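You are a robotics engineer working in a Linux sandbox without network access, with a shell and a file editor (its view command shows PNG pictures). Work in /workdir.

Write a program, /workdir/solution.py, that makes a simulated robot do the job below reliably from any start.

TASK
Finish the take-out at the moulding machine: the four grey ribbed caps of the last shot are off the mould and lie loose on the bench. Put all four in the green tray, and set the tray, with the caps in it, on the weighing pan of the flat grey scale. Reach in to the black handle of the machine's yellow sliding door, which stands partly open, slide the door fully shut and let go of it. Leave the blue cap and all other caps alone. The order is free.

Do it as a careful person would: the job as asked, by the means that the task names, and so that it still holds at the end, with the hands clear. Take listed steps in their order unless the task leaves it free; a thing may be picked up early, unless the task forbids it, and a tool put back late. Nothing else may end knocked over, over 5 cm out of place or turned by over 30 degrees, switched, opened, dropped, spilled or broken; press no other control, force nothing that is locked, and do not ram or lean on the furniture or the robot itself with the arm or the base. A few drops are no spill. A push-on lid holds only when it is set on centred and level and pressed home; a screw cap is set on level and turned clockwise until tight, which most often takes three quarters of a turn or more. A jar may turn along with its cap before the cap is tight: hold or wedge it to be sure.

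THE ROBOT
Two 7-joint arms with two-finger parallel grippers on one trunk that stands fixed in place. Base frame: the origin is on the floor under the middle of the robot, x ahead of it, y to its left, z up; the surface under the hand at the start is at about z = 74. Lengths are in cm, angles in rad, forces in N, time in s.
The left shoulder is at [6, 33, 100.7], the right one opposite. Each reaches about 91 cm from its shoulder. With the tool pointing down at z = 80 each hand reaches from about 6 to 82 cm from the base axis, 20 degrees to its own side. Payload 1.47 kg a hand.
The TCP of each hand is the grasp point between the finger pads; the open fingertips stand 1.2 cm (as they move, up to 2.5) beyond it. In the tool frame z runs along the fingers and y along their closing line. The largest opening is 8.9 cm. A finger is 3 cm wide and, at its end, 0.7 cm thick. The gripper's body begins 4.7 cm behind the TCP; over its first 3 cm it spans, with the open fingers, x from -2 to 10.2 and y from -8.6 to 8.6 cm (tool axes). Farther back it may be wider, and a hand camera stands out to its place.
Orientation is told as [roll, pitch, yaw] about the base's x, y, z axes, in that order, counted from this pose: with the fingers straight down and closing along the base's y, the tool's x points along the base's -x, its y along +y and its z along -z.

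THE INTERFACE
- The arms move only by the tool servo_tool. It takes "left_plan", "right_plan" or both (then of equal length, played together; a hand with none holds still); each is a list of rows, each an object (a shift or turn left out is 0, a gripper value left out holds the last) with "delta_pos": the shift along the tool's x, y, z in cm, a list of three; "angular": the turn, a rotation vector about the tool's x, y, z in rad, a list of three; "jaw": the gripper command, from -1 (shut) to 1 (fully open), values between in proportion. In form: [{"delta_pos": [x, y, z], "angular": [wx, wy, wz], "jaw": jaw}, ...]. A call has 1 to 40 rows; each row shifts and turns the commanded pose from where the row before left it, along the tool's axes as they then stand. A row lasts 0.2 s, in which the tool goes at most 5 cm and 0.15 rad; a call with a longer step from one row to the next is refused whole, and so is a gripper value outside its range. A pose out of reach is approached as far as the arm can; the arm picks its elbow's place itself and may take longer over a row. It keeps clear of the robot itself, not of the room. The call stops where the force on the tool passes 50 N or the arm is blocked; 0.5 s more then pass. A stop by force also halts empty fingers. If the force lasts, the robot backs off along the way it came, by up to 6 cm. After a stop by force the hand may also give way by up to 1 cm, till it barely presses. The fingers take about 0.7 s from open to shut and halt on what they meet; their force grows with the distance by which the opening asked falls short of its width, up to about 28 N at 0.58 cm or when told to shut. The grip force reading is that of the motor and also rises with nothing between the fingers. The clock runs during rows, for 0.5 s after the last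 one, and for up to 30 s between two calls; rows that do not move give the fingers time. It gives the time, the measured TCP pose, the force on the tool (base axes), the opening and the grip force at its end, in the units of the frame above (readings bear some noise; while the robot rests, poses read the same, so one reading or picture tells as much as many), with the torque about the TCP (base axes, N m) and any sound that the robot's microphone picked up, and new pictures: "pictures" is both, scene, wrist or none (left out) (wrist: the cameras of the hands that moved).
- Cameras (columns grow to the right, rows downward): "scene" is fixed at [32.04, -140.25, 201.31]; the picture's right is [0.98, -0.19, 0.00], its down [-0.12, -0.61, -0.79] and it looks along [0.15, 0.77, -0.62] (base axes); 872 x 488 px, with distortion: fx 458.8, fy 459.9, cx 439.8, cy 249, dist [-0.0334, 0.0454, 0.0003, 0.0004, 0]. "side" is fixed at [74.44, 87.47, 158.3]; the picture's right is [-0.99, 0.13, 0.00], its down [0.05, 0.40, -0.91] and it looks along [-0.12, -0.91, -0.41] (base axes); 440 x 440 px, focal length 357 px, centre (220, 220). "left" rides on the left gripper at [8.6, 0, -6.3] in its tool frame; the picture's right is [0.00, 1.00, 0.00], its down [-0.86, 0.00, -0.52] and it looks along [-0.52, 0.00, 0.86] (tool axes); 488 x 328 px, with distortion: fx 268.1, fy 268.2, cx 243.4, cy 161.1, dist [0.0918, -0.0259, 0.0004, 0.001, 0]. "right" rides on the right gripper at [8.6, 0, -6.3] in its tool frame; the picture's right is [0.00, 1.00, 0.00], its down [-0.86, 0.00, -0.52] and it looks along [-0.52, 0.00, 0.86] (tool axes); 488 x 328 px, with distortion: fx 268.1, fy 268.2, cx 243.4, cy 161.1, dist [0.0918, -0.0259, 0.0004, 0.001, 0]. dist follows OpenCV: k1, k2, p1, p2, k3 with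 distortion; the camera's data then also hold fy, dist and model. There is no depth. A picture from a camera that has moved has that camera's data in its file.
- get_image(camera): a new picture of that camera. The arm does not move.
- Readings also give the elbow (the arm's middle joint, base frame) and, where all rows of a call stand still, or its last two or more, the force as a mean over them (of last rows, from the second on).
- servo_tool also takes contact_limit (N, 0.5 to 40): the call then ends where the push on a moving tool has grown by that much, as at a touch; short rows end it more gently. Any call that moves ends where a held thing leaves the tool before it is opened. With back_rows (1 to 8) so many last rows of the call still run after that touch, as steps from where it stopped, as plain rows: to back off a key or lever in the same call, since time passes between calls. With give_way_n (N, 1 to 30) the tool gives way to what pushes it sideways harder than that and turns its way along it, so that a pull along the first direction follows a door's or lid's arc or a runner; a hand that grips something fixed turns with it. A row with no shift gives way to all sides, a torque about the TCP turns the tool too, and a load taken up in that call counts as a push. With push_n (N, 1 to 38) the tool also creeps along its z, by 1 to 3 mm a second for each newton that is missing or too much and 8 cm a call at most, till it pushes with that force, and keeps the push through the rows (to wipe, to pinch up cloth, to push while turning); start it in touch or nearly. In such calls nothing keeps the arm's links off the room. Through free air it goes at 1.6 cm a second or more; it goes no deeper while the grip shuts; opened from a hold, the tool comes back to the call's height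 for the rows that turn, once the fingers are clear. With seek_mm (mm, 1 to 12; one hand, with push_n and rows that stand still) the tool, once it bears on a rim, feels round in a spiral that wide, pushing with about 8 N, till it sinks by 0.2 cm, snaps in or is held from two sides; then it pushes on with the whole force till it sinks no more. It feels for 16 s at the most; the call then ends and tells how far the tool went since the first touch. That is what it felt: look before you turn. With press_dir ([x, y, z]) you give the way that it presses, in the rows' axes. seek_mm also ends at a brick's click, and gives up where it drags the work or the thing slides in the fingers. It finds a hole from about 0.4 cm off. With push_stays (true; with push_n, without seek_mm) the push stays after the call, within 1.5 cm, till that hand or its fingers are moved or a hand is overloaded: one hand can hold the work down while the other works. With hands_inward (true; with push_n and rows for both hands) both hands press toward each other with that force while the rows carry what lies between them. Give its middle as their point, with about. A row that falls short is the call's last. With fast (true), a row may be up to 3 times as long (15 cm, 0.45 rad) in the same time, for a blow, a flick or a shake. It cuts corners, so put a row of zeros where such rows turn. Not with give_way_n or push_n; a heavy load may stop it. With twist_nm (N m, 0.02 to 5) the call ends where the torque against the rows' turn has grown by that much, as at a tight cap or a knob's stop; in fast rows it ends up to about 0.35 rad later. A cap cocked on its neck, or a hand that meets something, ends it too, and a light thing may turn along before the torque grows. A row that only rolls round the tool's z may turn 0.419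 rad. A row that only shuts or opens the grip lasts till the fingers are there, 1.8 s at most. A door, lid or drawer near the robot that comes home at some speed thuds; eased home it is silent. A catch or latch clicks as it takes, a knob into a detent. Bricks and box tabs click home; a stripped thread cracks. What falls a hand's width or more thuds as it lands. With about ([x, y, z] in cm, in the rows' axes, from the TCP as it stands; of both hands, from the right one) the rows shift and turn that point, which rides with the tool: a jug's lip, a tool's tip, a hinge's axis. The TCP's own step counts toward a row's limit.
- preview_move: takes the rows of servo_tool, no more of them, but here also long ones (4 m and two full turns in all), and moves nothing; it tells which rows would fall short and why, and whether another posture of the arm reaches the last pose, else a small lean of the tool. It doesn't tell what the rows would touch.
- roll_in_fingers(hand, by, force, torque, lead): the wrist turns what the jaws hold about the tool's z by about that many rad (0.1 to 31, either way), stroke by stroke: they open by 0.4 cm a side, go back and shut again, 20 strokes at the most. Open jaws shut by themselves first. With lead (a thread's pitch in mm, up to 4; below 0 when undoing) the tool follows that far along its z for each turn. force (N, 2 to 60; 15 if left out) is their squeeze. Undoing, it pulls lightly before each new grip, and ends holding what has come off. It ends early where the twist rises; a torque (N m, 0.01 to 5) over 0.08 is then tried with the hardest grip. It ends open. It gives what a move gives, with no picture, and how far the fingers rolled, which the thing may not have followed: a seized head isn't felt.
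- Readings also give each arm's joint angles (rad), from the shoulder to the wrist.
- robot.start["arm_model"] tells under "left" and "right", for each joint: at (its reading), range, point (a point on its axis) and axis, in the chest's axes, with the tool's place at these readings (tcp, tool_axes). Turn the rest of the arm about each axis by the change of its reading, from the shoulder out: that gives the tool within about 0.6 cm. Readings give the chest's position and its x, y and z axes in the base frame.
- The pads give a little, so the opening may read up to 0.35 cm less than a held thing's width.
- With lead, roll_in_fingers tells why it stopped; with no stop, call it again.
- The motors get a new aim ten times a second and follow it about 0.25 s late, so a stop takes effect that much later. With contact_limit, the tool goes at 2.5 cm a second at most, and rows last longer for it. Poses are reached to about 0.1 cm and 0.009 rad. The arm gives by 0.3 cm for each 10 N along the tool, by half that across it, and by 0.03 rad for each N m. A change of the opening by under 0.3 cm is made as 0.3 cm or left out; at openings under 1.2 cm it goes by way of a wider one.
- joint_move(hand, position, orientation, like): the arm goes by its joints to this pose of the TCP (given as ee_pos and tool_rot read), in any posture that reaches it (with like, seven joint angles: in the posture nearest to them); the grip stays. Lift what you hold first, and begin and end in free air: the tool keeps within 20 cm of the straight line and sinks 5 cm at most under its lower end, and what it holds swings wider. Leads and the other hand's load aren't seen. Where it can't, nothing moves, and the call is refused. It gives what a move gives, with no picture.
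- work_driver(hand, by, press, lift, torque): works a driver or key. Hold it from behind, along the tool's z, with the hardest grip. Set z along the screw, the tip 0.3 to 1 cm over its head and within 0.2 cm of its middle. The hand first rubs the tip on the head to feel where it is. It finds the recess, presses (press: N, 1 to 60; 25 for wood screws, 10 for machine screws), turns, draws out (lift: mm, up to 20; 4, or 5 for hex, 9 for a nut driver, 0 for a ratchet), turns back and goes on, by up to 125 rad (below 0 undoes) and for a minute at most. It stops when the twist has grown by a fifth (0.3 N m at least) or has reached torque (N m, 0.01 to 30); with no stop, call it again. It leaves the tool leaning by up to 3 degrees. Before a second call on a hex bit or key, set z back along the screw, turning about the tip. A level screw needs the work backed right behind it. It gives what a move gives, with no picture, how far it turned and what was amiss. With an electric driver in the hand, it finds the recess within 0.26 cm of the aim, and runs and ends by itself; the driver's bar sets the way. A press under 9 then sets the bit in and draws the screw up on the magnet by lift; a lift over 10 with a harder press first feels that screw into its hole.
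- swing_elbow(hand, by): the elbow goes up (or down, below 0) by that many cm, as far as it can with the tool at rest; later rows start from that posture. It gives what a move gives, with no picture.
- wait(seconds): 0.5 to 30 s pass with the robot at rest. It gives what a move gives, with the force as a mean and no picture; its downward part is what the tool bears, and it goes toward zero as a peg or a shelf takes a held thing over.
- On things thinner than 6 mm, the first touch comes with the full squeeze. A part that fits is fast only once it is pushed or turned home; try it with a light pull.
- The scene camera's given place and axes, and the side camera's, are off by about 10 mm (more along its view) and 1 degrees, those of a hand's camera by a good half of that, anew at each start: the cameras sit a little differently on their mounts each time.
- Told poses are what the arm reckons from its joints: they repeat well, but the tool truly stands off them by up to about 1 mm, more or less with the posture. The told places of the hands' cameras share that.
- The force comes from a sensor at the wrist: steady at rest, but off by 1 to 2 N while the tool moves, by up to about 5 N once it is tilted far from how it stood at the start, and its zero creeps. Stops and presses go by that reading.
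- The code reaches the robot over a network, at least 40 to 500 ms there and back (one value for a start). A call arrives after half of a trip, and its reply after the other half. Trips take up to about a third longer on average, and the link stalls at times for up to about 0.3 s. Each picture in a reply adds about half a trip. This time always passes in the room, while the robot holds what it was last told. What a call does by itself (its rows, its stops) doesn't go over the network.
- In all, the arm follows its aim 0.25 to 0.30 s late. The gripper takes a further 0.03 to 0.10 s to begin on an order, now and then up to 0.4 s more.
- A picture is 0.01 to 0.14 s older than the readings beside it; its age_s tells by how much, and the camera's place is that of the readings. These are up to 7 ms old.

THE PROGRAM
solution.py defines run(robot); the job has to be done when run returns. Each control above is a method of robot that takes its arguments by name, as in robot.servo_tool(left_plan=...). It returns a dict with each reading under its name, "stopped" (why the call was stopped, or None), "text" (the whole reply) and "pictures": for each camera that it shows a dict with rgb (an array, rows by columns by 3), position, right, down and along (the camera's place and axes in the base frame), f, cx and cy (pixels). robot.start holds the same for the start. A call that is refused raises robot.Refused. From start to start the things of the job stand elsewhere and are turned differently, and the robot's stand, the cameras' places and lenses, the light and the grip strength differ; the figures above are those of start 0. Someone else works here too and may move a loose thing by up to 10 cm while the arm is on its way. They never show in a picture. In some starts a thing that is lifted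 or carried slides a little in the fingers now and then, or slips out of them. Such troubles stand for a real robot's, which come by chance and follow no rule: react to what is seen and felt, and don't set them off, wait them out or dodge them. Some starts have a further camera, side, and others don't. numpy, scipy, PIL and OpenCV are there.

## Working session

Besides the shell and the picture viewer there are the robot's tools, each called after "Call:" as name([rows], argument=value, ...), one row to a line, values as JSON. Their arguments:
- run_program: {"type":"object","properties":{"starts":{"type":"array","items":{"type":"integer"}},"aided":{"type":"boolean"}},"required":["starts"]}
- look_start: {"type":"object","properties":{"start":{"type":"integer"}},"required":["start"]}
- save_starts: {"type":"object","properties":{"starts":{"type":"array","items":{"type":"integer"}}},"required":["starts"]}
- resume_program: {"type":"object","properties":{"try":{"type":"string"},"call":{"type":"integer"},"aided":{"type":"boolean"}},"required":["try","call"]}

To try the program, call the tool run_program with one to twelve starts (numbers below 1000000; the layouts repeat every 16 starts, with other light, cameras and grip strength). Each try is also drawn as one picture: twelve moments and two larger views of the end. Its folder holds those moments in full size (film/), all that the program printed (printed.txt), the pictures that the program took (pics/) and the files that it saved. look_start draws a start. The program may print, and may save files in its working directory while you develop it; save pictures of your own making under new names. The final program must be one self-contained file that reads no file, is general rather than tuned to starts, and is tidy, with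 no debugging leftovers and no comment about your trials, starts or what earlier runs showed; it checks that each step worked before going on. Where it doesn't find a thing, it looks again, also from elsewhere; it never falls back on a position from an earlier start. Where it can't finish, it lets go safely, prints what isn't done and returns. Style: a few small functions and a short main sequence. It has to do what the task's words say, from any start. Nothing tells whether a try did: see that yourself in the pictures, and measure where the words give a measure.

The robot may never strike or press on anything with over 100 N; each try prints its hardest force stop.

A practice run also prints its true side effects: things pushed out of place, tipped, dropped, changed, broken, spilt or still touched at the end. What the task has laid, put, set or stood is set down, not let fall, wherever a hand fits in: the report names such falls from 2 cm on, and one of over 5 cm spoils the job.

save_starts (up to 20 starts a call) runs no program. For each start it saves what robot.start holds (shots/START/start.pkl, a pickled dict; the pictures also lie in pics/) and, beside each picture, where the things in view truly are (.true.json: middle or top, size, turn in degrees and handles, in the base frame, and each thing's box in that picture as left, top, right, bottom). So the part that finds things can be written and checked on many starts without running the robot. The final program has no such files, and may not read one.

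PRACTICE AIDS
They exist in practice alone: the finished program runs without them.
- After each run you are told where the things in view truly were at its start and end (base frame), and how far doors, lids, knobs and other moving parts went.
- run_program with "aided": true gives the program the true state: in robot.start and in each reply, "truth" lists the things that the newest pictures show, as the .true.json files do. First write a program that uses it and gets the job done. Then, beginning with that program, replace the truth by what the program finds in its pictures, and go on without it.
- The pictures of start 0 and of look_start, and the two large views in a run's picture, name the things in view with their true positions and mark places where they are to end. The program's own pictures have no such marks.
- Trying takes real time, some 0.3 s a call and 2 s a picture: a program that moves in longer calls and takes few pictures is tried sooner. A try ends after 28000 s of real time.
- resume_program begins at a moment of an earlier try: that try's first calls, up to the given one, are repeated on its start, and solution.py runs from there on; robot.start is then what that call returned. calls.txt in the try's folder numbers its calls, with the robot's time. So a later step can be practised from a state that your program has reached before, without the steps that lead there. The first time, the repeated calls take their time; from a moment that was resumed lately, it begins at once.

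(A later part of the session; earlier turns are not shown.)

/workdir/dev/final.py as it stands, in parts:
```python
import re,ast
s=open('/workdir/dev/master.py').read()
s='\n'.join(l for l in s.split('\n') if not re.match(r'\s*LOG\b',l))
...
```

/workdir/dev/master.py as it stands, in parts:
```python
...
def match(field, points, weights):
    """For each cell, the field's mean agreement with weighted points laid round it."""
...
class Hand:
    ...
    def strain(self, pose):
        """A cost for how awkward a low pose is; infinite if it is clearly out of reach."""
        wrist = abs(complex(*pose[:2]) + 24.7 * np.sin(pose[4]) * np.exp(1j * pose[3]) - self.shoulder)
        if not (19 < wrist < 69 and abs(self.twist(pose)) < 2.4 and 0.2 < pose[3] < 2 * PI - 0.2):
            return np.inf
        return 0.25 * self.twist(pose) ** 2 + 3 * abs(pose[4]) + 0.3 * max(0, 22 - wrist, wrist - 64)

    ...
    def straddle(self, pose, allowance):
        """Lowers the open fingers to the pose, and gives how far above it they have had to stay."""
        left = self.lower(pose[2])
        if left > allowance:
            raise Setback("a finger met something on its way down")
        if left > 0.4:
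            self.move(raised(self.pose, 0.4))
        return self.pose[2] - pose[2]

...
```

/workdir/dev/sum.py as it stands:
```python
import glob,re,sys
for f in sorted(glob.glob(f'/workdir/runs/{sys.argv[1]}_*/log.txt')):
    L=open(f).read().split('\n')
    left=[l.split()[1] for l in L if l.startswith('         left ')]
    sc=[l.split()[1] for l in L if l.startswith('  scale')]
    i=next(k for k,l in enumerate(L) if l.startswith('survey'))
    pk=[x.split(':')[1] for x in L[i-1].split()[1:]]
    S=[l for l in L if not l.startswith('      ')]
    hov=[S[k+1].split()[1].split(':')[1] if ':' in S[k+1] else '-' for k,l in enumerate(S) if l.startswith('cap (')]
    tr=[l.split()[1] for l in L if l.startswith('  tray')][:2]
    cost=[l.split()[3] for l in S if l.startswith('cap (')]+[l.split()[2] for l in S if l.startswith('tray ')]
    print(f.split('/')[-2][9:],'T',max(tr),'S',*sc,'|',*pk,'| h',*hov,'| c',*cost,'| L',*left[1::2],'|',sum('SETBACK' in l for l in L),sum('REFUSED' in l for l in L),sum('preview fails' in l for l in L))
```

```bash
cd /workdir && python3 - <<'E'
import glob,re,numpy as np,pickle
st=pickle.load(open('shots/0/start.pkl','rb'))
print([j['range'] for j in st['arm_model']['left']['joints']] if 'joints' in st['arm_model']['left'] else str(st['arm_model']['left'])[:900])
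rows=[]
for f in sorted(glob.glob('runs/0[123][0-9]_*/log.txt')):
    if f[5:8] not in('016','021','029','030','032'): continue
    for l in open(f):
        m=re.match(r'\s+([\d.]+) (left|right) \[([^\]]*)\] \S+ \[[^\]]*\] \[([^\]]*)\]',l)
        if not m: continue
        p=np.array(m[3].split(),float); j=np.array(m[4].split(),float)
        if p[2]>79: continue
        sh=6+33j*(1 if m[2]=='left' else -1)
        w=abs(complex(*p[:2])+24.7*np.sin(p[4])*np.exp(1j*p[3])-sh)
        rows.append((round(w,1),f[5:-8],m[2],p.round(1).tolist(),j.tolist()))
rows.sort(); seen=set(); n=0
for r in rows:
    k=(r[1],round(r[3][0]/3),round(r[3][1]/3))
    if k in seen: continue
    seen.add(k); print(r); n+=1
    if n>22: break
print([r[0] for r in rows[-1:]], rows[-1])
E
for f in runs/0{16,21,30,32}_*/log.txt; do v=$(grep "^         left" $f | awk '($2>0.4&&$2<0.9)||($2>3.45&&$2<5){printf "%s ",$2}'); [ -n "$v" ] && echo $f $v; done
```

```text
{'at': [1.12347, -0.72518, -0.51679, 1.72718, -0.37699, 2.04273, -2.59792], 'range': [[-3.05433, 3.05433], [-2.02458, 2.05949], [-3.05433, 3.05433], [-0.05236, 3.15905], [-3.05433, 3.05433], [-1.65806, 3.10669], [-3.05433, 3.05433]], 'point': [[6.0, 33.0, 0.0], [6.0, 33.0, 0.0], [-2.41, 50.52, 21.93], [1.41, 48.56, 24.95], [26.21, 36.89, 46.9], [26.21, 36.89, 46.9], [32.71, 32.97, 37.18]], 'axis': [[0.0, 0.0, -1.0], [0.9016, 0.4326, 0.0], [0.2869, -0.598, -0.7484], [0.6239, 0.7095, -0.3277], [-0.7628, 0.4614, -0.4531], [0.5174, 0.8557, 0.0005], [0.0013, -0.0013, 1.0]], 'slides': [False, False, False, False, False, False, False], 'tcp': [32.69, 32.99, 22.2], 'tool_axes': [[-1.0, 0.0001, 0.0013], [0.0001, 1.0, 0.0013], [-0.0013, 0.0013, -1.0]]}
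(np.float64(18.6), '030_start802', 'right', [21.0, -44.0, 76.6, 1.7, 0.0], [0.1, -1.0, -1.3, 3.1, -1.3, 1.0, 1.5])
(np.float64(19.0), '021_start2', 'right', [20.9, -21.2, 76.8, 3.9, 0.0], [1.5, -1.1, -1.4, 3.1, -1.3, 1.1, 0.7])
(np.float64(19.1), '030_start802', 'right', [21.1, -21.2, 76.9, 4.5, -0.0], [1.5, -1.1, -1.3, 3.1, -1.3, 1.1, 0.1])
(np.float64(19.3), '021_start610', 'right', [21.1, -21.0, 76.6, 4.5, 0.0], [1.5, -1.1, -1.4, 3.1, -1.3, 1.1, 0.1])
(np.float64(19.4), '021_start607', 'left', [22.4, 43.4, 76.6, 3.7, 0.0], [0.2, -1.0, -1.3, 3.1, -1.3, 1.0, 0.8])
(np.float64(19.5), '016_start207', 'left', [22.4, 43.6, 76.6, 3.7, 0.0], [0.3, -1.1, -1.4, 3.1, -1.3, 1.1, 0.8])
(np.float64(19.6), '032_start815', 'left', [22.4, 43.6, 76.5, 3.1, -0.0], [0.3, -1.0, -1.3, 3.1, -1.3, 1.0, 0.2])
(np.float64(20.5), '030_start807', 'right', [26.2, -28.6, 76.8, 3.3, 0.0], [0.6, -0.5, -0.7, 3.1, -0.7, 0.5, 0.5])
(np.float64(20.9), '030_start800', 'right', [21.5, -24.2, 76.9, 1.7, 0.2], [0.4, -0.5, 0.4, 3.2, -0.0, 0.6, 2.2])
(np.float64(20.9), '030_start811', 'left', [26.9, 29.6, 76.6, 2.9, 0.0], [-0.1, -0.4, 0.5, 3.1, 0.5, 0.4, -0.4])
(np.float64(21.0), '016_start203', 'left', [26.9, 29.6, 76.8, 2.9, 0.0], [-0.1, -0.5, 0.5, 3.1, 0.5, 0.5, -0.4])
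(np.float64(21.0), '030_start805', 'left', [26.6, 29.0, 76.7, 2.9, -0.0], [0.7, -0.5, -0.9, 3.1, -0.8, 0.6, 0.5])
(np.float64(21.2), '021_start603', 'left', [26.9, 29.6, 76.6, 2.9, 0.0], [-0.1, -0.4, 0.5, 3.1, 0.5, 0.4, -0.4])
(np.float64(21.4), '016_start208', 'right', [21.3, -24.2, 77.1, 4.7, -0.2], [0.6, -0.5, 0.1, 3.1, -0.2, 0.7, -0.7])
(np.float64(21.4), '021_start608', 'right', [21.6, -24.3, 76.9, 5.7, 0.2], [0.7, -0.5, -0.6, 3.1, -0.2, 0.6, -2.2])
(np.float64(21.5), '029_start2036', 'right', [20.9, -17.8, 76.6, 3.5, -0.0], [1.0, -0.4, -0.3, 3.1, -0.3, 0.4, 0.6])
(np.float64(21.5), '032_start816', 'right', [21.4, -24.2, 77.1, 4.7, -0.2], [0.6, -0.5, 0.2, 3.1, -0.2, 0.7, -0.7])
(np.float64(21.6), '030_start804', 'right', [21.0, -17.5, 76.7, 4.7, 0.0], [1.3, -0.5, -0.7, 3.1, -0.7, 0.5, -0.3])
(np.float64(21.9), '016_start207', 'left', [20.7, 16.4, 76.8, 2.3, 0.0], [0.5, -0.4, 0.6, 3.1, 0.5, 0.4, -0.3])
(np.float64(21.9), '032_start815', 'left', [20.6, 16.5, 76.8, 1.7, 0.0], [0.5, -0.4, 0.5, 3.1, 0.5, 0.4, -0.9])
(np.float64(22.2), '021_start607', 'left', [20.7, 16.3, 76.6, 2.3, -0.0], [0.4, -0.4, 0.6, 3.1, 0.5, 0.4, -0.3])
(np.float64(22.2), '029_start713', 'left', [23.2, 47.0, 76.6, 3.9, -0.0], [-1.1, -0.4, 0.6, 3.1, 0.5, 0.4, -0.3])
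(np.float64(22.2), '030_start809', 'left', [23.5, 47.1, 76.8, 3.9, 0.0], [-1.1, -0.4, 0.6, 3.1, 0.5, 0.5, -0.3])
[np.float64(69.3)] (np.float64(69.3), '032_start816', 'right', [72.6, -14.6, 77.0, 3.9, -0.0], [0.3, 1.0, -0.0, 1.0, 0.0, 1.1, -0.5])
runs/016_start205/log.txt 0.56
runs/016_start208/log.txt 0.78 3.95
runs/021_start0/log.txt 0.7 3.53
runs/021_start602/log.txt 3.78
runs/021_start603/log.txt 0.65 0.73
runs/021_start607/log.txt 3.83
runs/021_start608/log.txt 0.75
runs/030_start801/log.txt 3.71
runs/030_start802/log.txt 0.71
runs/030_start808/log.txt 0.55 0.64
runs/032_start816/log.txt 0.79
```

```bash
cd /workdir && python3 - <<'E'
m=open('dev/master.py').read()
def rep(a,b):
    global m
    assert m.count(a)==1,a
    m=m.replace(a,b)
rep('0.3 * max(0, 22 - wrist, wrist - 64)','max(0, 22.5 - wrist, 0.3 * (wrist - 64))')
rep('"a finger met something on its way down"','"the fingers could not go all the way down"')
open('dev/master.py','w').write(m)
E
cp dev/master.py solution.py
```

```text
(no output)
```

Call:
run_program(starts=[815,834,839,843,837,832,833,836])

```text
start 815: the program ran to its end; ended at 325 s after 152 calls; force stops 0; side effects: none; picture: runs/033_start815/film.png
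truly, at the start (base frame, cm): moulded cap from the upper near mould core middle [22.5, 43.5, 75.3], turned -6.0 degrees; green cap tray middle [44.2, 34.5, 75.7], turned -75.0 degrees; moulded cap from the upper far mould core middle [24.5, 29.8, 75.3], turned 120.0 degrees; moulded cap from the lower near mould core middle [20.6, 16.5, 75.3], turned -81.0 degrees; moulded cap from the lower far mould core middle [25.1, -12.6, 75.3], turned 103.0 degrees; bench scale pan top [52.8, 3.0, 75.8], turned -90.0 degrees; yellow safety door middle [95.6, 83.6, 151.0], slid to 20.0 (shut 0.0, open 82.0)
truly, at the end (base frame, cm): moulded cap from the upper near mould core middle [50.6, -4.2, 77.5], turned -33.0 degrees; green cap tray middle [54.8, 3.0, 77.5], turned -90.0 degrees; moulded cap from the upper far mould core middle [59.4, -4.3, 77.5], turned 104.0 degrees; moulded cap from the lower near mould core middle [50.3, 10.7, 77.5], turned -5.0 degrees; moulded cap from the lower far mould core middle [59.1, 11.0, 77.5], turned 180.0 degrees; bench scale pan top [52.8, 3.0, 75.8], turned -90.0 degrees; yellow safety door middle [95.6, 63.6, 151.0], slid to -0.0 (shut 0.0, open 82.0)
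truly, parts that move: yellow safety door slides from 0 (shut) to 820 (open) mm: 200 at the start, -0 to 200 on the way, -0 at the end; mould open key slides from 0 (shut) to 2 (open) mm: -0 at the start, -0 to -0 on the way, -0 at the end; nozzle in key slides from 0 (shut) to 2 (open) mm: -0 at the start, -0 to -0 on the way, -0 at the end; semi-auto key slides from 0 (shut) to 2 (open) mm: -0 at the start, -0 to -0 on the way, -0 at the end; lube key slides from 0 (shut) to 2 (open) mm: -0 at the start, -0 to -0 on the way, -0 at the end; cycle start key slides from 0 (shut) to 2 (open) mm: -0 at the start, -0 to -0 on the way, -0 at the end; temperature minus key slides from 0 (shut) to 2 (open) mm: -0 at the start, -0 to -0 on the way, -0 at the end; dose minus key slides from 0 (shut) to 2 (open) mm: -0 at the start, -0 to -0 on the way, -0 at the end

start 834: the program ran to its end; ended at 366 s after 160 calls; force stops 0; side effects: none; picture: runs/033_start834/film.png
truly, at the start (base frame, cm): moulded cap from the upper near mould core middle [33.2, -16.1, 75.3], turned 78.0 degrees; green cap tray middle [49.0, -15.0, 75.7], turned -90.0 degrees; moulded cap from the upper far mould core middle [21.0, -21.1, 75.3], turned -145.0 degrees; moulded cap from the lower near mould core middle [33.9, -36.8, 75.3], turned -90.0 degrees; moulded cap from the lower far mould core middle [21.1, -43.9, 75.3], turned 121.0 degrees; bench scale pan top [52.8, -47.0, 75.8], turned -90.0 degrees; yellow safety door middle [95.6, 33.6, 151.0], slid to 20.0 (shut 0.0, open 82.0)
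truly, at the end (base frame, cm): moulded cap from the upper near mould core middle [59.0, -39.4, 77.5], turned 90.0 degrees; green cap tray middle [54.5, -47.0, 77.5], turned -90.0 degrees; moulded cap from the upper far mould core middle [59.1, -54.4, 77.5], turned 169.0 degrees; moulded cap from the lower near mould core middle [50.0, -39.5, 77.5], turned -56.0 degrees; moulded cap from the lower far mould core middle [50.0, -54.5, 77.5], turned -170.0 degrees; bench scale pan top [52.8, -47.0, 75.8], turned -90.0 degrees; yellow safety door middle [95.6, 13.6, 151.0], slid to -0.0 (shut 0.0, open 82.0)
truly, parts that move: yellow safety door slides from 0 (shut) to 820 (open) mm: 200 at the start, -0 to 200 on the way, -0 at the end; cycle start key slides from 0 (shut) to 2 (open) mm: -0 at the start, -0 to -0 on the way, -0 at the end; temp page key slides from 0 (shut) to 2 (open) mm: -0 at the start, -0 to -0 on the way, -0 at the end; emergency stop button slides from 0 (shut) to 6 (open) mm: 0 at the start, 0 to 0 on the way, 0 at the end; count page key slides from 0 (shut) to 2 (open) mm: -0 at the start, -0 to -0 on the way, -0 at the end; power off button slides from 0 (shut) to 3 (open) mm: -0 at the start, -0 to -0 on the way, -0 at the end; cool page key slides from 0 (shut) to 2 (open) mm: -0 at the start, -0 to -0 on the way, -0 at the end; speed plus key slides from 0 (shut) to 2 (open) mm: -0 at the start, -0 to -0 on the way, -0 at the end

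start 839: the program ran to its end; ended at 332 s after 160 calls; force stops 0; side effects: none; picture: runs/033_start839/film.png
truly, at the start (base frame, cm): moulded cap from the upper near mould core middle [32.7, -10.9, 75.3], turned 7.0 degrees; green cap tray middle [63.8, -0.3, 75.7], turned -53.0 degrees; moulded cap from the upper far mould core middle [26.3, -28.5, 75.3], turned 145.0 degrees; moulded cap from the lower near mould core middle [23.2, -45.8, 75.3], turned -164.0 degrees; moulded cap from the lower far mould core middle [41.2, -35.5, 75.3], turned -35.0 degrees; bench scale pan top [52.8, -52.0, 75.8], turned -90.0 degrees; yellow safety door middle [95.6, 28.6, 151.0], slid to 20.0 (shut 0.0, open 82.0)
truly, at the end (base frame, cm): moulded cap from the upper near mould core middle [49.7, -59.4, 77.5], turned -66.0 degrees; green cap tray middle [54.5, -52.0, 77.5], turned -90.0 degrees; moulded cap from the upper far mould core middle [50.0, -44.6, 77.5], turned 130.0 degrees; moulded cap from the lower near mould core middle [58.7, -44.2, 77.5], turned 103.0 degrees; moulded cap from the lower far mould core middle [58.5, -59.4, 77.5], turned -39.0 degrees; bench scale pan top [52.8, -52.0, 75.8], turned -90.0 degrees; yellow safety door middle [95.6, 8.6, 151.0], slid to -0.0 (shut 0.0, open 82.0)
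truly, parts that move: yellow safety door slides from 0 (shut) to 820 (open) mm: 200 at the start, -0 to 200 on the way, -0 at the end; mould open key slides from 0 (shut) to 2 (open) mm: -0 at the start, -0 to -0 on the way, -0 at the end; nozzle in key slides from 0 (shut) to 2 (open) mm: -0 at the start, -0 to -0 on the way, -0 at the end; semi-auto key slides from 0 (shut) to 2 (open) mm: -0 at the start, -0 to -0 on the way, -0 at the end; lube key slides from 0 (shut) to 2 (open) mm: -0 at the start, -0 to -0 on the way, -0 at the end; cycle start key slides from 0 (shut) to 2 (open) mm: -0 at the start, -0 to -0 on the way, -0 at the end; temperature minus key slides from 0 (shut) to 2 (open) mm: -0 at the start, -0 to -0 on the way, -0 at the end; dose minus key slides from 0 (shut) to 2 (open) mm: -0 at the start, -0 to -0 on the way, -0 at the end

start 843: the program ran to its end; ended at 294 s after 152 calls; force stops 0; side effects: none; picture: runs/033_start843/film.png
truly, at the start (base frame, cm): moulded cap from the upper near mould core middle [31.1, 61.6, 75.3], turned 54.0 degrees; green cap tray middle [52.8, 45.1, 75.7], turned -88.0 degrees; moulded cap from the upper far mould core middle [26.9, 29.6, 75.3], turned -50.0 degrees; moulded cap from the lower near mould core middle [29.4, -6.3, 75.3], turned 85.0 degrees; moulded cap from the lower far mould core middle [47.6, -11.0, 75.3], turned 26.0 degrees; bench scale pan top [52.8, 3.0, 75.8], turned -90.0 degrees; yellow safety door middle [95.6, 83.6, 151.0], slid to 20.0 (shut 0.0, open 82.0)
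truly, at the end (base frame, cm): moulded cap from the upper near mould core middle [59.0, -4.9, 77.5], turned 5.0 degrees; green cap tray middle [54.6, 3.1, 77.5], turned -90.0 degrees; moulded cap from the upper far mould core middle [59.1, 10.3, 77.5], turned -8.0 degrees; moulded cap from the lower near mould core middle [50.0, 10.3, 77.5], turned 172.0 degrees; moulded cap from the lower far mould core middle [50.0, -4.7, 77.5], turned 92.0 degrees; bench scale pan top [52.8, 3.0, 75.8], turned -90.0 degrees; yellow safety door middle [95.6, 63.6, 151.0], slid to -0.0 (shut 0.0, open 82.0)
truly, parts that move: yellow safety door slides from 0 (shut) to 820 (open) mm: 200 at the start, -0 to 200 on the way, -0 at the end; emergency stop button slides from 0 (shut) to 6 (open) mm: 0 at the start, 0 to 0 on the way, 0 at the end; dose page key slides from 0 (shut) to 2 (open) mm: -0 at the start, -0 to -0 on the way, -0 at the end; power on button slides from 0 (shut) to 3 (open) mm: -0 at the start, -0 to -0 on the way, -0 at the end; mould open key slides from 0 (shut) to 2 (open) mm: -0 at the start, -0 to -0 on the way, -0 at the end; nozzle in key slides from 0 (shut) to 2 (open) mm: -0 at the start, -0 to -0 on the way, -0 at the end; semi-auto key slides from 0 (shut) to 2 (open) mm: -0 at the start, -0 to -0 on the way, -0 at the end; lube key slides from 0 (shut) to 2 (open) mm: -0 at the start, -0 to -0 on the way, -0 at the end

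start 837: the program ran to its end; ended at 314 s after 152 calls; force stops 0; side effects: none; picture: runs/033_start837/film.png
truly, at the start (base frame, cm): moulded cap from the upper near mould core middle [30.7, 55.0, 75.3], turned -48.0 degrees; green cap tray middle [50.8, 28.3, 75.7], turned 84.0 degrees; moulded cap from the upper far mould core middle [28.1, 38.8, 75.3], turned 46.0 degrees; moulded cap from the lower near mould core middle [26.7, 28.9, 75.3], turned -126.0 degrees; moulded cap from the lower far mould core middle [35.0, -1.2, 75.3], turned 81.0 degrees; bench scale pan top [52.8, 3.0, 75.8], turned -90.0 degrees; yellow safety door middle [95.6, 83.6, 151.0], slid to 20.0 (shut 0.0, open 82.0)
truly, at the end (base frame, cm): moulded cap from the upper near mould core middle [59.9, -3.8, 77.5], turned -87.0 degrees; green cap tray middle [55.0, 3.5, 77.5], turned 91.0 degrees; moulded cap from the upper far mould core middle [51.3, -4.0, 77.5], turned 42.0 degrees; moulded cap from the lower near mould core middle [59.3, 11.2, 77.5], turned -73.0 degrees; moulded cap from the lower far mould core middle [50.6, 10.8, 77.5], turned 109.0 degrees; bench scale pan top [52.8, 3.0, 75.8], turned -90.0 degrees; yellow safety door middle [95.6, 63.6, 151.0], slid to 0.0 (shut 0.0, open 82.0)
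truly, parts that move: yellow safety door slides from 0 (shut) to 820 (open) mm: 200 at the start, -0 to 200 on the way, 0 at the end; mould open key slides from 0 (shut) to 2 (open) mm: -0 at the start, -0 to -0 on the way, -0 at the end; nozzle in key slides from 0 (shut) to 2 (open) mm: -0 at the start, -0 to -0 on the way, -0 at the end; semi-auto key slides from 0 (shut) to 2 (open) mm: -0 at the start, -0 to -0 on the way, -0 at the end; lube key slides from 0 (shut) to 2 (open) mm: -0 at the start, -0 to -0 on the way, -0 at the end; cycle start key slides from 0 (shut) to 2 (open) mm: -0 at the start, -0 to -0 on the way, -0 at the end; temperature minus key slides from 0 (shut) to 2 (open) mm: -0 at the start, -0 to -0 on the way, -0 at the end; dose minus key slides from 0 (shut) to 2 (open) mm: -0 at the start, -0 to -0 on the way, -0 at the end

start 832: the program ran to its end; ended at 373 s after 160 calls; force stops 0; side effects: none; picture: runs/033_start832/film.png
truly, at the start (base frame, cm): moulded cap from the upper near mould core middle [21.4, -24.4, 75.3], turned -103.0 degrees; green cap tray middle [65.3, -9.1, 75.7], turned 171.0 degrees; moulded cap from the upper far mould core middle [33.0, -46.6, 75.3], turned -151.0 degrees; moulded cap from the lower near mould core middle [39.1, -23.7, 75.3], turned 122.0 degrees; moulded cap from the lower far mould core middle [26.8, -63.6, 75.3], turned -29.0 degrees; bench scale pan top [52.8, -57.0, 75.8], turned -90.0 degrees; yellow safety door middle [95.6, 23.6, 151.0], slid to 20.0 (shut 0.0, open 82.0)
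truly, at the end (base frame, cm): moulded cap from the upper near mould core middle [50.2, -49.3, 77.5], turned 143.0 degrees; green cap tray middle [54.6, -57.1, 77.5], turned 90.0 degrees; moulded cap from the upper far mould core middle [59.1, -49.5, 77.5], turned -163.0 degrees; moulded cap from the lower near mould core middle [58.9, -64.3, 77.5], turned 63.0 degrees; moulded cap from the lower far mould core middle [49.9, -64.8, 77.5], turned -7.0 degrees; bench scale pan top [52.8, -57.0, 75.8], turned -90.0 degrees; yellow safety door middle [95.6, 3.6, 151.0], slid to -0.0 (shut 0.0, open 82.0)
truly, parts that move: yellow safety door slides from 0 (shut) to 820 (open) mm: 200 at the start, -0 to 200 on the way, -0 at the end; mould open key slides from 0 (shut) to 2 (open) mm: -0 at the start, -0 to -0 on the way, -0 at the end; nozzle in key slides from 0 (shut) to 2 (open) mm: -0 at the start, -0 to -0 on the way, -0 at the end; semi-auto key slides from 0 (shut) to 2 (open) mm: -0 at the start, -0 to -0 on the way, -0 at the end; lube key slides from 0 (shut) to 2 (open) mm: -0 at the start, -0 to -0 on the way, -0 at the end; cycle start key slides from 0 (shut) to 2 (open) mm: -0 at the start, -0 to -0 on the way, -0 at the end; temperature minus key slides from 0 (shut) to 2 (open) mm: -0 at the start, -0 to -0 on the way, -0 at the end; dose minus key slides from 0 (shut) to 2 (open) mm: -0 at the start, -0 to -0 on the way, -0 at the end

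start 833: the program ran to its end; ended at 416 s after 199 calls; force stops 0; side effects: none; picture: runs/033_start833/film.png
truly, at the start (base frame, cm): moulded cap from the upper near mould core middle [22.5, 50.4, 75.3], turned 144.0 degrees; green cap tray middle [50.7, 42.2, 75.7], turned 71.0 degrees; moulded cap from the upper far mould core middle [22.4, 29.4, 75.3], turned -68.0 degrees; moulded cap from the lower near mould core middle [51.0, 18.9, 75.3], turned -7.0 degrees; moulded cap from the lower far mould core middle [39.4, -18.4, 75.3], turned -142.0 degrees; bench scale pan top [52.8, 3.0, 75.8], turned -90.0 degrees; yellow safety door middle [95.6, 83.6, 151.0], slid to 20.0 (shut 0.0, open 82.0)
truly, at the end (base frame, cm): moulded cap from the upper near mould core middle [58.8, -4.9, 77.5], turned 94.0 degrees; green cap tray middle [54.5, 2.9, 77.5], turned 90.0 degrees; moulded cap from the upper far mould core middle [59.8, 10.1, 77.5], turned -40.0 degrees; moulded cap from the lower near mould core middle [51.6, 10.5, 77.5], turned 61.0 degrees; moulded cap from the lower far mould core middle [49.4, -4.7, 77.5], turned -67.0 degrees; bench scale pan top [52.8, 3.0, 75.8], turned -90.0 degrees; yellow safety door middle [95.6, 63.6, 151.0], slid to 0.0 (shut 0.0, open 82.0)
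truly, parts that move: yellow safety door slides from 0 (shut) to 820 (open) mm: 200 at the start, 0 to 200 on the way, 0 at the end; dose minus key slides from 0 (shut) to 2 (open) mm: -0 at the start, -0 to -0 on the way, -0 at the end; speed page key slides from 0 (shut) to 2 (open) mm: -0 at the start, -0 to -0 on the way, -0 at the end; temp page key slides from 0 (shut) to 2 (open) mm: -0 at the start, -0 to -0 on the way, -0 at the end; temperature plus key slides from 0 (shut) to 2 (open) mm: -0 at the start, -0 to -0 on the way, -0 at the end; emergency stop button slides from 0 (shut) to 6 (open) mm: 0 at the start, 0 to 0 on the way, 0 at the end; dose plus key slides from 0 (shut) to 2 (open) mm: -0 at the start, -0 to -0 on the way, -0 at the end; clamp page key slides from 0 (shut) to 2 (open) mm: -0 at the start, -0 to -0 on the way, -0 at the end
clear_bench: stopped in row 6 (left hand): the held thing left the tool; the commanded pose is now the measured one

start 836: the program ran to its end; ended at 315 s after 160 calls; force stops 0; side effects: none; picture: runs/033_start836/film.png
truly, at the start (base frame, cm): moulded cap from the upper near mould core middle [21.0, -17.7, 75.3], turned 162.0 degrees; green cap tray middle [49.0, -20.0, 75.7], turned -90.0 degrees; moulded cap from the upper far mould core middle [31.0, -29.9, 75.3], turned -116.0 degrees; moulded cap from the lower near mould core middle [29.4, -18.6, 75.3], turned 172.0 degrees; moulded cap from the lower far mould core middle [25.7, -50.9, 75.3], turned -52.0 degrees; bench scale pan top [52.8, -52.0, 75.8], turned -90.0 degrees; yellow safety door middle [95.6, 28.6, 151.0], slid to 20.0 (shut 0.0, open 82.0)
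truly, at the end (base frame, cm): moulded cap from the upper near mould core middle [50.2, -59.3, 77.5], turned 82.0 degrees; green cap tray middle [54.7, -51.7, 77.5], turned -90.0 degrees; moulded cap from the upper far mould core middle [50.1, -44.3, 77.5], turned -93.0 degrees; moulded cap from the lower near mould core middle [59.0, -59.2, 77.5], turned 138.0 degrees; moulded cap from the lower far mould core middle [59.3, -44.2, 77.5], turned 17.0 degrees; bench scale pan top [52.8, -52.0, 75.8], turned -90.0 degrees; yellow safety door middle [95.6, 8.6, 151.0], slid to 0.0 (shut 0.0, open 82.0)
truly, parts that move: yellow safety door slides from 0 (shut) to 820 (open) mm: 200 at the start, 0 to 200 on the way, 0 at the end; mould open key slides from 0 (shut) to 2 (open) mm: -0 at the start, -0 to -0 on the way, -0 at the end; nozzle in key slides from 0 (shut) to 2 (open) mm: -0 at the start, -0 to -0 on the way, -0 at the end; semi-auto key slides from 0 (shut) to 2 (open) mm: -0 at the start, -0 to -0 on the way, -0 at the end; lube key slides from 0 (shut) to 2 (open) mm: -0 at the start, -0 to -0 on the way, -0 at the end; cycle start key slides from 0 (shut) to 2 (open) mm: -0 at the start, -0 to -0 on the way, -0 at the end; temperature minus key slides from 0 (shut) to 2 (open) mm: -0 at the start, -0 to -0 on the way, -0 at the end; dose minus key slides from 0 (shut) to 2 (open) mm: -0 at the start, -0 to -0 on the way, -0 at the end
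```

```bash
cd /workdir && python3 dev/sum.py 033; awk '/^tray /{f=1} f' runs/033_start833/log.txt | cut -c1-210 | grep -v "err " | sed -n '1p;6,10p'; awk '/SETBACK/{f=1} f' runs/033_start833/log.txt | grep "^tray\|in tray\|  tray" | sed -n '3,5p;9p'; grep -h "^cap " runs/033_*/log.txt | grep -v " 0\. \] \[" | cut -c1-90; grep -l "left the tool" runs/*/printed.txt
```

```text
815 T 0.89 S 0.56 0.76 0.46 | 0.73 0.68 0.67 0.61 | h 0.41 0.47 0.44 0.50 | c 1.6 0.2 2.0 1.7 0.9 | L 1.11 1.15 1.12 1.11 3.18 | 0 0 0
832 T 0.6 S 0.83 0.87 0.51 | 0.77 0.64 0.55 0.54 | h 0.58 0.55 0.61 0.62 | c 0.5 2.8 1.9 2.5 1.7 | L 1.08 1.11 1.1 1.09 3.18 | 0 0 0
833 T 0.87 S 0.79 0.86 0.8 0.87 0.52 | 0.73 0.69 0.59 0.56 | h 0.53 0.63 0.52 0.57 | c 1.7 0.3 0.2 0.9 1.8 1.9 | L 0.77 0.79 1.0 1.13 0.1 | 1 0 0
834 T 0.86 S 0.76 0.79 0.47 | 0.75 0.74 0.65 0.59 0.54 | h 0.45 0.45 0.39 0.48 | c 0.1 0.3 1.9 2.5 1.2 | L 1.07 1.12 1.12 1.13 3.06 | 0 0 0
836 T 0.89 S 0.85 0.86 0.52 | 0.72 0.71 0.71 0.68 | h 0.53 0.54 0.59 0.60 | c 0.1 0.4 0.1 2.1 1.2 | L 1.14 1.11 1.1 1.09 3.62 | 0 0 0
837 T 0.85 S 0.52 0.87 0.53 | 0.82 0.71 0.71 0.65 | h 0.58 0.55 0.60 0.58 | c 0.2 1.2 0.5 0.3 0.9 | L 1.16 1.11 1.13 1.09 3.01 | 0 0 0
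839 T 0.63 S 0.83 0.87 0.49 | 0.83 0.80 0.65 0.57 | h 0.60 0.57 0.60 0.71 | c 0.5 2.3 2.8 2.4 1.5 | L 0.79 1.14 1.05 1.12 3.72 | 0 0 0
843 T 0.88 S 0.59 0.8 0.49 | 0.68 0.66 0.58 0.46 | h 0.50 0.55 0.52 0.46 | c 1.1 0.3 0.2 1.0 1.1 | L 0.68 0.71 1.12 0.67 3.38 | 0 0 0
tray left 1.8 [40.86 45.55 77.3   4.38  0.  ] [44.1   3.   81.8   4.71  0.  ]
       295.2 left [4.083e+01 4.557e+01 7.736e+01 4.380e+00 1.000e-02] 2.95 [0.2, 0.0, -0.3] [-2.2 -0.2  1.9  2.6  0.5  0.5  0.5]  
         left 0.06
       296.7 left [4.081e+01 4.558e+01 7.735e+01 4.380e+00 1.000e-02] 0.32 [-0.1, -0.3, -0.4] [-2.2 -0.2  1.9  2.6  0.5  0.5  0.5]  
       298.5 left [41.39 41.6  81.87  4.44  0.  ] 0.0 [0.3, -0.2, -0.5] [-1.5 -0.3  1.3  2.6  0.5  0.7  0.7] stopped in row 6 (left hand): the held thing left the tool; the commanded pose is now the measured on
SETBACK clear_bench: stopped in row 6 (left hand): the held thing left the tool; the commanded pose is now the measured one
  tray 0.94 (50.4+42.2j) 70.5 74.0
  tray 0.78 (50.4+42j) 70.5 75.8
  in tray [-7.7+5.1j  7.3-5.1j  7.6+3.1j -7.8-4.4j]
tray left 1.9 [40.69 45.64 77.3   1.23  0.  ] [44.1   3.   81.8   1.57  0.  ]
cap (24.8+30j) left 1.6 [ 2.9  -0.25] [50.8 28.7 77.3  2.9 -0.2]
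cap (22.8+43.6j) left 2.0 [ 3.1  -0.25] [42.1 26.3 77.3  2.9 -0.2]
cap (22-24.2j) right 2.8 [ 4.5  -0.25] [ 57.3 -12.   77.3   3.9  -0.2]
cap (39.2-23.8j) right 2.5 [3.5  0.25] [73.1 -6.  77.3  3.9  0.2]
cap (22.6+29.2j) left 1.7 [ 3.1  -0.25] [57.6 47.7 77.3  3.3 -0.2]
cap (21.6-20.4j) right 1.9 [ 4.5  -0.25] [ 53.8 -22.3  77.3   3.7  -0.2]
cap (21.2-43.6j) right 2.5 [ 2.5  -0.25] [ 44.8 -22.4  77.3   3.7  -0.2]
cap (23.4-45.6j) right 2.8 [4.7  0.25] [62.4  8.2 77.3  3.7  0.2]
cap (40.8-35.6j) right 2.4 [3.1  0.25] [71.5 -3.8 77.3  3.7  0.2]
runs/005_start2/printed.txt
runs/010_start0/printed.txt
runs/030_start808/printed.txt
runs/031_start816/printed.txt
runs/031_start822/printed.txt
runs/033_start833/printed.txt
```

```bash
cd /workdir && python3 dev/final.py && rm -rf __pycache__ && wc solution.py && cat solution.py | head -330
```

```text
843 lines; long: []
  842  4898 39070 solution.py
"""Shut the machine's door, put the four grey caps in the green tray and set the tray on the scale.

All things are found with the hand cameras. Lengths are in cm. A place on the bench is a complex
number x + iy; a hand pose is [x, y, z, yaw, lean], with lean as the turn about the closing line.
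"""
from collections import namedtuple
from itertools import islice, product

import cv2
import numpy as np
from scipy.ndimage import binary_fill_holes, map_coordinates, maximum_filter
from scipy.spatial import cKDTree
from scipy.spatial.transform import Rotation

PI = np.pi
BENCH = 74.0
CAP_COUNT, CAP_RADIUS, CAP_HEIGHT = 4, 2.9, 2.6
TRAY_SIZE, TRAY_HEIGHT, TRAY_FLOOR = (29.0, 21.0), 3.5, 0.3
SCALE_SIZE, SCALE_TOP = (21.7, 16.7), BENCH + 1.8
PAN, DISPLAY, TARE_KEY = 1.8, -8.6, -8.6 - 5.5j  # in the scale's axes
TRAY_ON_PAN = 3.6  # the tray's middle in the scale's axes: over the pan and clear of the tare key
TRAY_LIFT = 4.5
OPEN = 8.9
OPEN_TIPS = np.array([[1.37, -4.8, 1.25], [1.37, 4.8, 1.25]])  # the edges that the hand camera sees
LOOK_DOWN = 0.545  # the lean at which the hand camera looks straight down
CELL = 0.2
GRID = np.arange(12, 90, CELL)[:, None] + 1j * np.arange(-88, 88, CELL)

Thing = namedtuple("Thing", "middle heading level")  # heading has length 1; level is the height of its foot


class Setback(Exception):
    """A step did not go as planned."""


# ---------------------------------------------------------------- geometry

def xy(places):
    return np.stack([np.real(places), np.imag(places)], -1)


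def tool_axes(yaw, lean):
    return Rotation.from_euler("yz", [lean, yaw]).as_matrix() @ np.diag([-1.0, 1.0, -1.0])


def raised(pose, by):
    return pose + [0, 0, by, 0, 0]


def fingertip(gap):
    """How far the fingertips stand beyond the TCP."""
    return np.interp(gap, [3.0, 5.8, 7.5, OPEN], [2.55, 2.23, 1.8, 1.3])


def circle(radius, middle=0):
    """Points and outward normals, one per millimetre."""
    normals = np.exp(2j * PI * np.arange(0, 1, 0.1 / (2 * PI * radius)))
    return middle + radius * normals, normals


def rectangle(size, middle=0, corner=0.0):
    """Points and outward normals, one per millimetre, without the rounded corners."""
    sides = [(normal * (out / 2 + 1j * np.arange(corner - span / 2, span / 2 - corner, 0.1)), normal)
             for normal, (out, span) in zip((1, 1j, -1, -1j), (size, size[::-1]) * 2)]
    return middle + np.hstack([p for p, _ in sides]), np.hstack([np.full(len(p), n) for p, n in sides])


def within(thing, size, places, margin=0.0):
    local = (places - thing.middle) / thing.heading
    return (abs(local.real) < size[0] / 2 - margin) & (abs(local.imag) < size[1] / 2 - margin)


def depth(region):
    """For each cell of GRID, how far inside the region it lies."""
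    return CELL * cv2.distanceTransform(np.uint8(region), cv2.DIST_L2, cv2.DIST_MASK_PRECISE)


def peaks(scores, least):
    """The places on GRID where the scores peak, the highest first and a cap's width apart."""
    tops = (scores > least) & (scores == maximum_filter(scores, 15))
    places = []
    for place in GRID[tops][np.argsort(-scores[tops])]:
        if all(abs(place - other) > 4.6 for other in places):
            places.append(place)
    return places


# ---------------------------------------------------------------- seeing

def normalised(rgb):
    """The picture at a standard brightness, with its bright and pale parts made neutral."""
    rgb = rgb * max(1, 150 / (np.percentile(rgb.max(-1), 97) + 1))
    low, high = rgb.min(-1), rgb.max(-1)
    pale = rgb[(low > 0.6 * np.percentile(low, 95)) & (high < np.minimum(2 * low, 250))]
    return np.float32(rgb / np.median(pale / pale.mean(-1, keepdims=True), 0) if len(pale) > 5000 else rgb)


class View:
    """A hand camera's picture; shift is the error of the camera's told place, in its own axes."""

    def __init__(self, picture, shift, fingers=()):
        self.rgb = normalised(cv2.GaussianBlur(np.float32(picture["rgb"]), (0, 0), 0.8))
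        self.axes = np.stack([picture["right"], picture["down"], picture["along"]], 1)
        self.position = picture["position"] + self.axes @ shift
        self.lens = np.array([[picture["f"], 0, picture["cx"]],
                              [0, picture.get("fy", picture["f"]), picture["cy"]], [0, 0, 1.0]])
        self.dist = np.float64(picture.get("dist", np.zeros(5)))
        self.free = np.ones(self.rgb.shape[:2], np.float32)
        for corners in fingers:
            cv2.fillConvexPoly(self.free, cv2.convexHull(np.int32(self.project(corners))), 0)
        self.remaps = {}

    def project(self, points):
        local = (points - self.position) @ self.axes
        flat = local[..., :2] / np.maximum(local[..., 2:], 1e-3)
        r2 = np.minimum((flat ** 2).sum(-1, keepdims=True), 1.5)
        return flat * (1 + self.dist[0] * r2 + self.dist[1] * r2 ** 2) * np.diag(self.lens)[:2] + self.lens[:2, 2]

    def rays(self, pixels):
        flat = cv2.undistortPoints(np.float64(pixels).reshape(-1, 1, 2), self.lens, self.dist)[:, 0]
        rays = np.c_[flat, np.ones(len(flat))] @ self.axes.T
        return rays / np.linalg.norm(rays, axis=1, keepdims=True)

    def pixels(self, z):
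        """Where the cells of GRID at height z lie in the picture."""
        if z not in self.remaps:
            self.remaps[z] = np.float32(self.project(np.dstack([xy(GRID), np.full(GRID.shape, z)])))
        return self.remaps[z]

    def frames(self, z, radius):
        """The cells of GRID at height z that lie in the picture with all that is within the radius."""
        inside = ((self.pixels(z) > 0) & (self.pixels(z) < self.free.shape[::-1])).all(-1)
        return depth(inside) > radius

    def flatten(self, image, z):
        """The image laid on GRID at height z; zero where the camera sees nothing of it."""
        image = np.float32(image) * (self.free if image.ndim == 2 else self.free[..., None])
        image = cv2.GaussianBlur(image, (0, 0), 0.35 * CELL * self.lens[0, 0] / (self.position[2] - z))
        return cv2.remap(image, self.pixels(z), None, cv2.INTER_LINEAR)

    def edges(self, z):
        """Edges on GRID at height z: the size (0 to 1) is the strength, the angle twice the normal's."""
        shade = np.log(self.rgb + 20)
        edge = ((cv2.Sobel(shade, -1, 1, 0) + 1j * cv2.Sobel(shade, -1, 0, 1)) ** 2).sum(-1)
        edge = self.flatten(xy(edge / (abs(edge) + 9 * np.median(abs(edge)) + 1e-6)), z) @ [1, 1j]
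        along_x, along_y = (np.real(step * np.sqrt(edge).conj()) for step in np.gradient(self.pixels(z) @ [1, 1j]))
        return abs(edge) * np.exp(2j * np.arctan2(along_y, along_x))

    def lines(self, z):
        """On GRID at height z: the share of fine lines, which leaves out soft shadows."""
        sharpness = abs(cv2.Laplacian(cv2.GaussianBlur(np.log(self.rgb.mean(-1) + 20), (0, 0), 0.8), -1))
        return self.flatten(sharpness > 7 * np.median(sharpness), z)

    def green(self, z, ratio=1.2):
        """On GRID at height z: 1 where it is green, -1 where it is not."""
        r, g, b = np.moveaxis(self.rgb, 2, 0)
        return self.flatten(np.where(g > ratio * np.maximum(r, b), 1, -1), z)

    def grey(self, z):
        """On GRID at height z: -1 where it is green, blue or dark, 1 elsewhere."""
        r, g, b = np.moveaxis(self.rgb, 2, 0)
        return self.flatten(np.where((np.maximum(g, b) < 1.35 * r) & (g > 0.4 * np.median(g)), 1, -1), z)


def stitch(views, layer, z):
    """One layer of several views, each place taken mostly from the nearest camera that sees it."""
    weights = [(v.flatten(v.free, z) > 0.99) / (1 + abs(GRID - complex(*v.position[:2])) / 30) ** 16 for v in views]
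    return sum(w * layer(v, z) for v, w in zip(views, weights)) / (sum(weights) + 1e-30)


def match(field, points, weights):
    """For each cell, the field's mean agreement with weighted points laid round it."""
    reach = int(abs(xy(points)).max() / CELL) + 1
    kernel = np.zeros((2 * reach + 1, 2 * reach + 1), complex)
    np.add.at(kernel, tuple(np.round(xy(points) / CELL).astype(int).T + reach), weights / len(points))
    return sum(cv2.filter2D(np.float32(part(field)), -1, np.float32(part(kernel)), borderType=cv2.BORDER_CONSTANT)
               for part in (np.real, np.imag) if part(kernel).any())


def fit(field, pattern, sweep, credit=None):
    """The best score, middle and heading of pattern(heading), for turns up to sweep degrees.

    The credit is what a point scores at a place where the field is hidden.
    """
    left, top, width, height = cv2.boundingRect(np.uint8(field != 0))
    window = np.s_[top:top + height + 1, left:left + width + 1]

    def best_at(degrees):
        points, weights = pattern(np.exp(1j * np.radians(degrees)))
        scores = match(field[window], points, weights)
        if credit is not None:
            scores += match(credit[window], points, abs(weights))
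        return scores.max(), degrees, GRID[window].flat[scores.argmax()]

    rough = max(map(best_at, range(0, sweep, 4)))[1]
    score, degrees, middle = max(map(best_at, rough + np.arange(-3, 3.1, 0.5)), key=lambda result: result[0])
    return score, middle, np.exp(1j * np.radians(degrees))


def tray_pattern(heading):
    """Green just inside the rim, and none just outside."""
    points, normals = rectangle(TRAY_SIZE, corner=0.6)
    offsets = np.array([[-2.2], [-1.5], [-0.9], [-0.5], [-0.1], [0.3], [0.7], [1.1], [1.7], [2.4]])
    return ((points + offsets * normals) * heading).ravel(), np.repeat(-np.sign(offsets), len(points))


def scale_pattern(heading):
    """The edges of the body, the display and the tare key."""
    parts = [rectangle(SCALE_SIZE, corner=1.8)] + [rectangle((2.4, 6.0), DISPLAY), circle(0.9, TARE_KEY)] * 2
    points, normals = np.hstack(parts) * heading
    return points, normals ** 2


def fit_tray(views, level):
    score, middle, heading = fit(stitch(views, View.green, level + TRAY_HEIGHT), tray_pattern, 180)
    return score, Thing(middle, heading, level)


def find_tray(views):
    """The tray, on the bench or on the scale."""
    score, tray = max((fit_tray(views, level) for level in (BENCH, SCALE_TOP)), key=lambda result: result[0])
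    if score < 0.35:
        raise Setback("the tray is not in sight")
    return tray


def tray_misfit(view, tray):
    """The share of the tray's outline in view along which the green does not end where it should."""
    points, normals = rectangle(TRAY_SIZE, corner=2.5)
    places = tray.middle + (points + np.array([[-2.4], [-1.4], [-0.4], [2.2]]) * normals) * tray.heading
    cells = (places - GRID[0, 0]) / CELL
    green = map_coordinates(view.green(tray.level + TRAY_HEIGHT), [cells.real, cells.imag], order=1)
    wrong = (green[:3].max(0) < -0.5) | (green[3] > 0.5)
    return wrong.sum() / ((abs(green) > 0.5).any(0).sum() + 1)


def find_scale(views):
    """The scale, which the tray may partly hide, or None if too little of it shows."""
    hidden = depth(~binary_fill_holes(stitch(views, View.green, SCALE_TOP) > 0)) < 0.7
    score, middle, heading = fit(stitch(views, View.edges, SCALE_TOP) * ~hidden, scale_pattern, 360, 0.3 * hidden)
    return Thing(middle, heading, BENCH) if score > 0.45 else None


def ring_scores(edges, radius):
    """How well each quarter of a ring fits round each cell."""
    points, normals = circle(radius)
    quarter = np.round(np.angle(normals) / (PI / 2)) % 4
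    return np.array([match(edges, points[quarter == k], normals[quarter == k] ** 2) for k in range(4)])


def find_caps(views, level, least):
    """Grey caps that stand at this level, the clearest first: a rim, a foot, and no wider ring."""
    scores, wide = [], []
    for view in views:
        rim = view.edges(level + CAP_HEIGHT)
        quarters = 0.6 * ring_scores(rim, 2.7) + 0.4 * ring_scores(view.edges(level), 2.6)
        grey = cv2.blur(view.grey(level + CAP_HEIGHT), (15, 15)) > -0.2
        scores.append((quarters.mean(0) + quarters.min(0)) / 2 * grey * view.frames(level + CAP_HEIGHT, 4.6))
        wide.append(ring_scores(rim, 4.6).mean(0))
    return peaks(np.max(scores, 0) - 2 * np.maximum(maximum_filter(np.max(wide, 0), 25) - 0.48, 0), least)


def find_caps_in(tray, view):
    """The caps in the tray: as many as it takes to cover the gaps in its green."""
    gaps = (view.green(tray.level + CAP_HEIGHT, 1.1) < 0) & within(tray, TRAY_SIZE, GRID, 0.6)
    caps = []
    while depth(gaps).max() > 0.9:
        caps.append(GRID.flat[depth(gaps).argmax()])
        gaps &= abs(GRID - caps[-1]) > CAP_RADIUS + 0.4
    return caps


def find_strays(view, least):
    """Caps that may lean or stand on their side: patches of fine lines that are no wider than a cap."""
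    z = BENCH + CAP_HEIGHT
    lines = np.uint8((view.lines(z) > 0.3) & (depth(view.grey(z) > 0) > 0.4))
    patches = cv2.morphologyEx(lines, cv2.MORPH_CLOSE, np.ones((7, 7)))
    disc = GRID[abs(GRID - GRID[50, 50]) < 4.8] - GRID[50, 50]
    return peaks(match(patches, disc, np.clip(3.4 - abs(disc), -0.4, 0.4) / 0.2), least)


def find_fingertips(opened, shut):
    """The pixels of the two open fingertips, from two views that differ only in the jaws."""
    darker = np.log((shut.rgb + 15) / (opened.rgb + 15)).max(-1) > 0.25
    _, labels, stats, middles = cv2.connectedComponentsWithStats(
        cv2.morphologyEx(np.uint8(darker), cv2.MORPH_OPEN, np.ones((5, 5))))
    tips = []
    for side in (-1, 1):
        blobs = [k for k in range(1, len(stats))
                 if stats[k, 4] > 400 and (middles[k, 0] - opened.lens[0, 2]) * side > 0]
        if not blobs:
            return None
        rows, columns = np.nonzero(labels == min(blobs, key=lambda k: stats[k, 1]))
        tips.append([columns[rows < rows.min() + 5].mean(), rows.min()])
    return tips


def meet(points, rays):
    """The point nearest to all the lines that run through points along unit rays."""
    across = np.array([np.eye(len(ray)) - np.outer(ray, ray) for ray in rays])
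    return np.linalg.solve(across.sum(0), np.einsum("nij,nj->i", across, points))


def handle_ray(view):
    """The ray to the grip of the handle, which is the tall dark island in the yellow door, or None."""
    r, g, b = np.moveaxis(view.rgb, 2, 0)
    yellow = np.minimum(r, g) > 1.8 * b + 25
    count, labels, stats, _ = cv2.connectedComponentsWithStats(np.uint8(binary_fill_holes(yellow) & ~yellow))
    bars = [k for k in range(1, count)
            if stats[k, 3] > max(50, 2 * stats[k, 2]) and np.median(r[labels == k]) < 0.5 * np.median(r[yellow])]
    if not bars:
        return None
    rows, columns = np.nonzero(labels == max(bars, key=lambda k: stats[k, 4]))
    grip = abs((rows - rows.min()) / np.ptp(rows) - 0.68) < 0.12
    return view.rays([columns[grip].mean(), rows[grip].mean()])[0]


def find_handle(views):
    """The handle's place from the first two of the views that show it; the bar is upright."""
    sightings = list(islice(((v.position, ray) for v in views if (ray := handle_ray(v)) is not None), 2))
    if len(sightings) < 2:
        raise Setback("the door's handle is not in sight")
    origins, rays = map(np.array, zip(*sightings))
    rays = rays / np.linalg.norm(rays[:, :2], axis=1, keepdims=True)
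    place = meet(origins[:, :2], rays[:, :2])
    distances = ((place - origins[:, :2]) * rays[:, :2]).sum(1)
    heights = origins[:, 2] + rays[:, 2] * distances
    if np.ptp(heights) > 5 or not 10 < distances.min() < 70:
        raise Setback("the views of the handle do not agree")
    return np.append(place, heights.mean())
```

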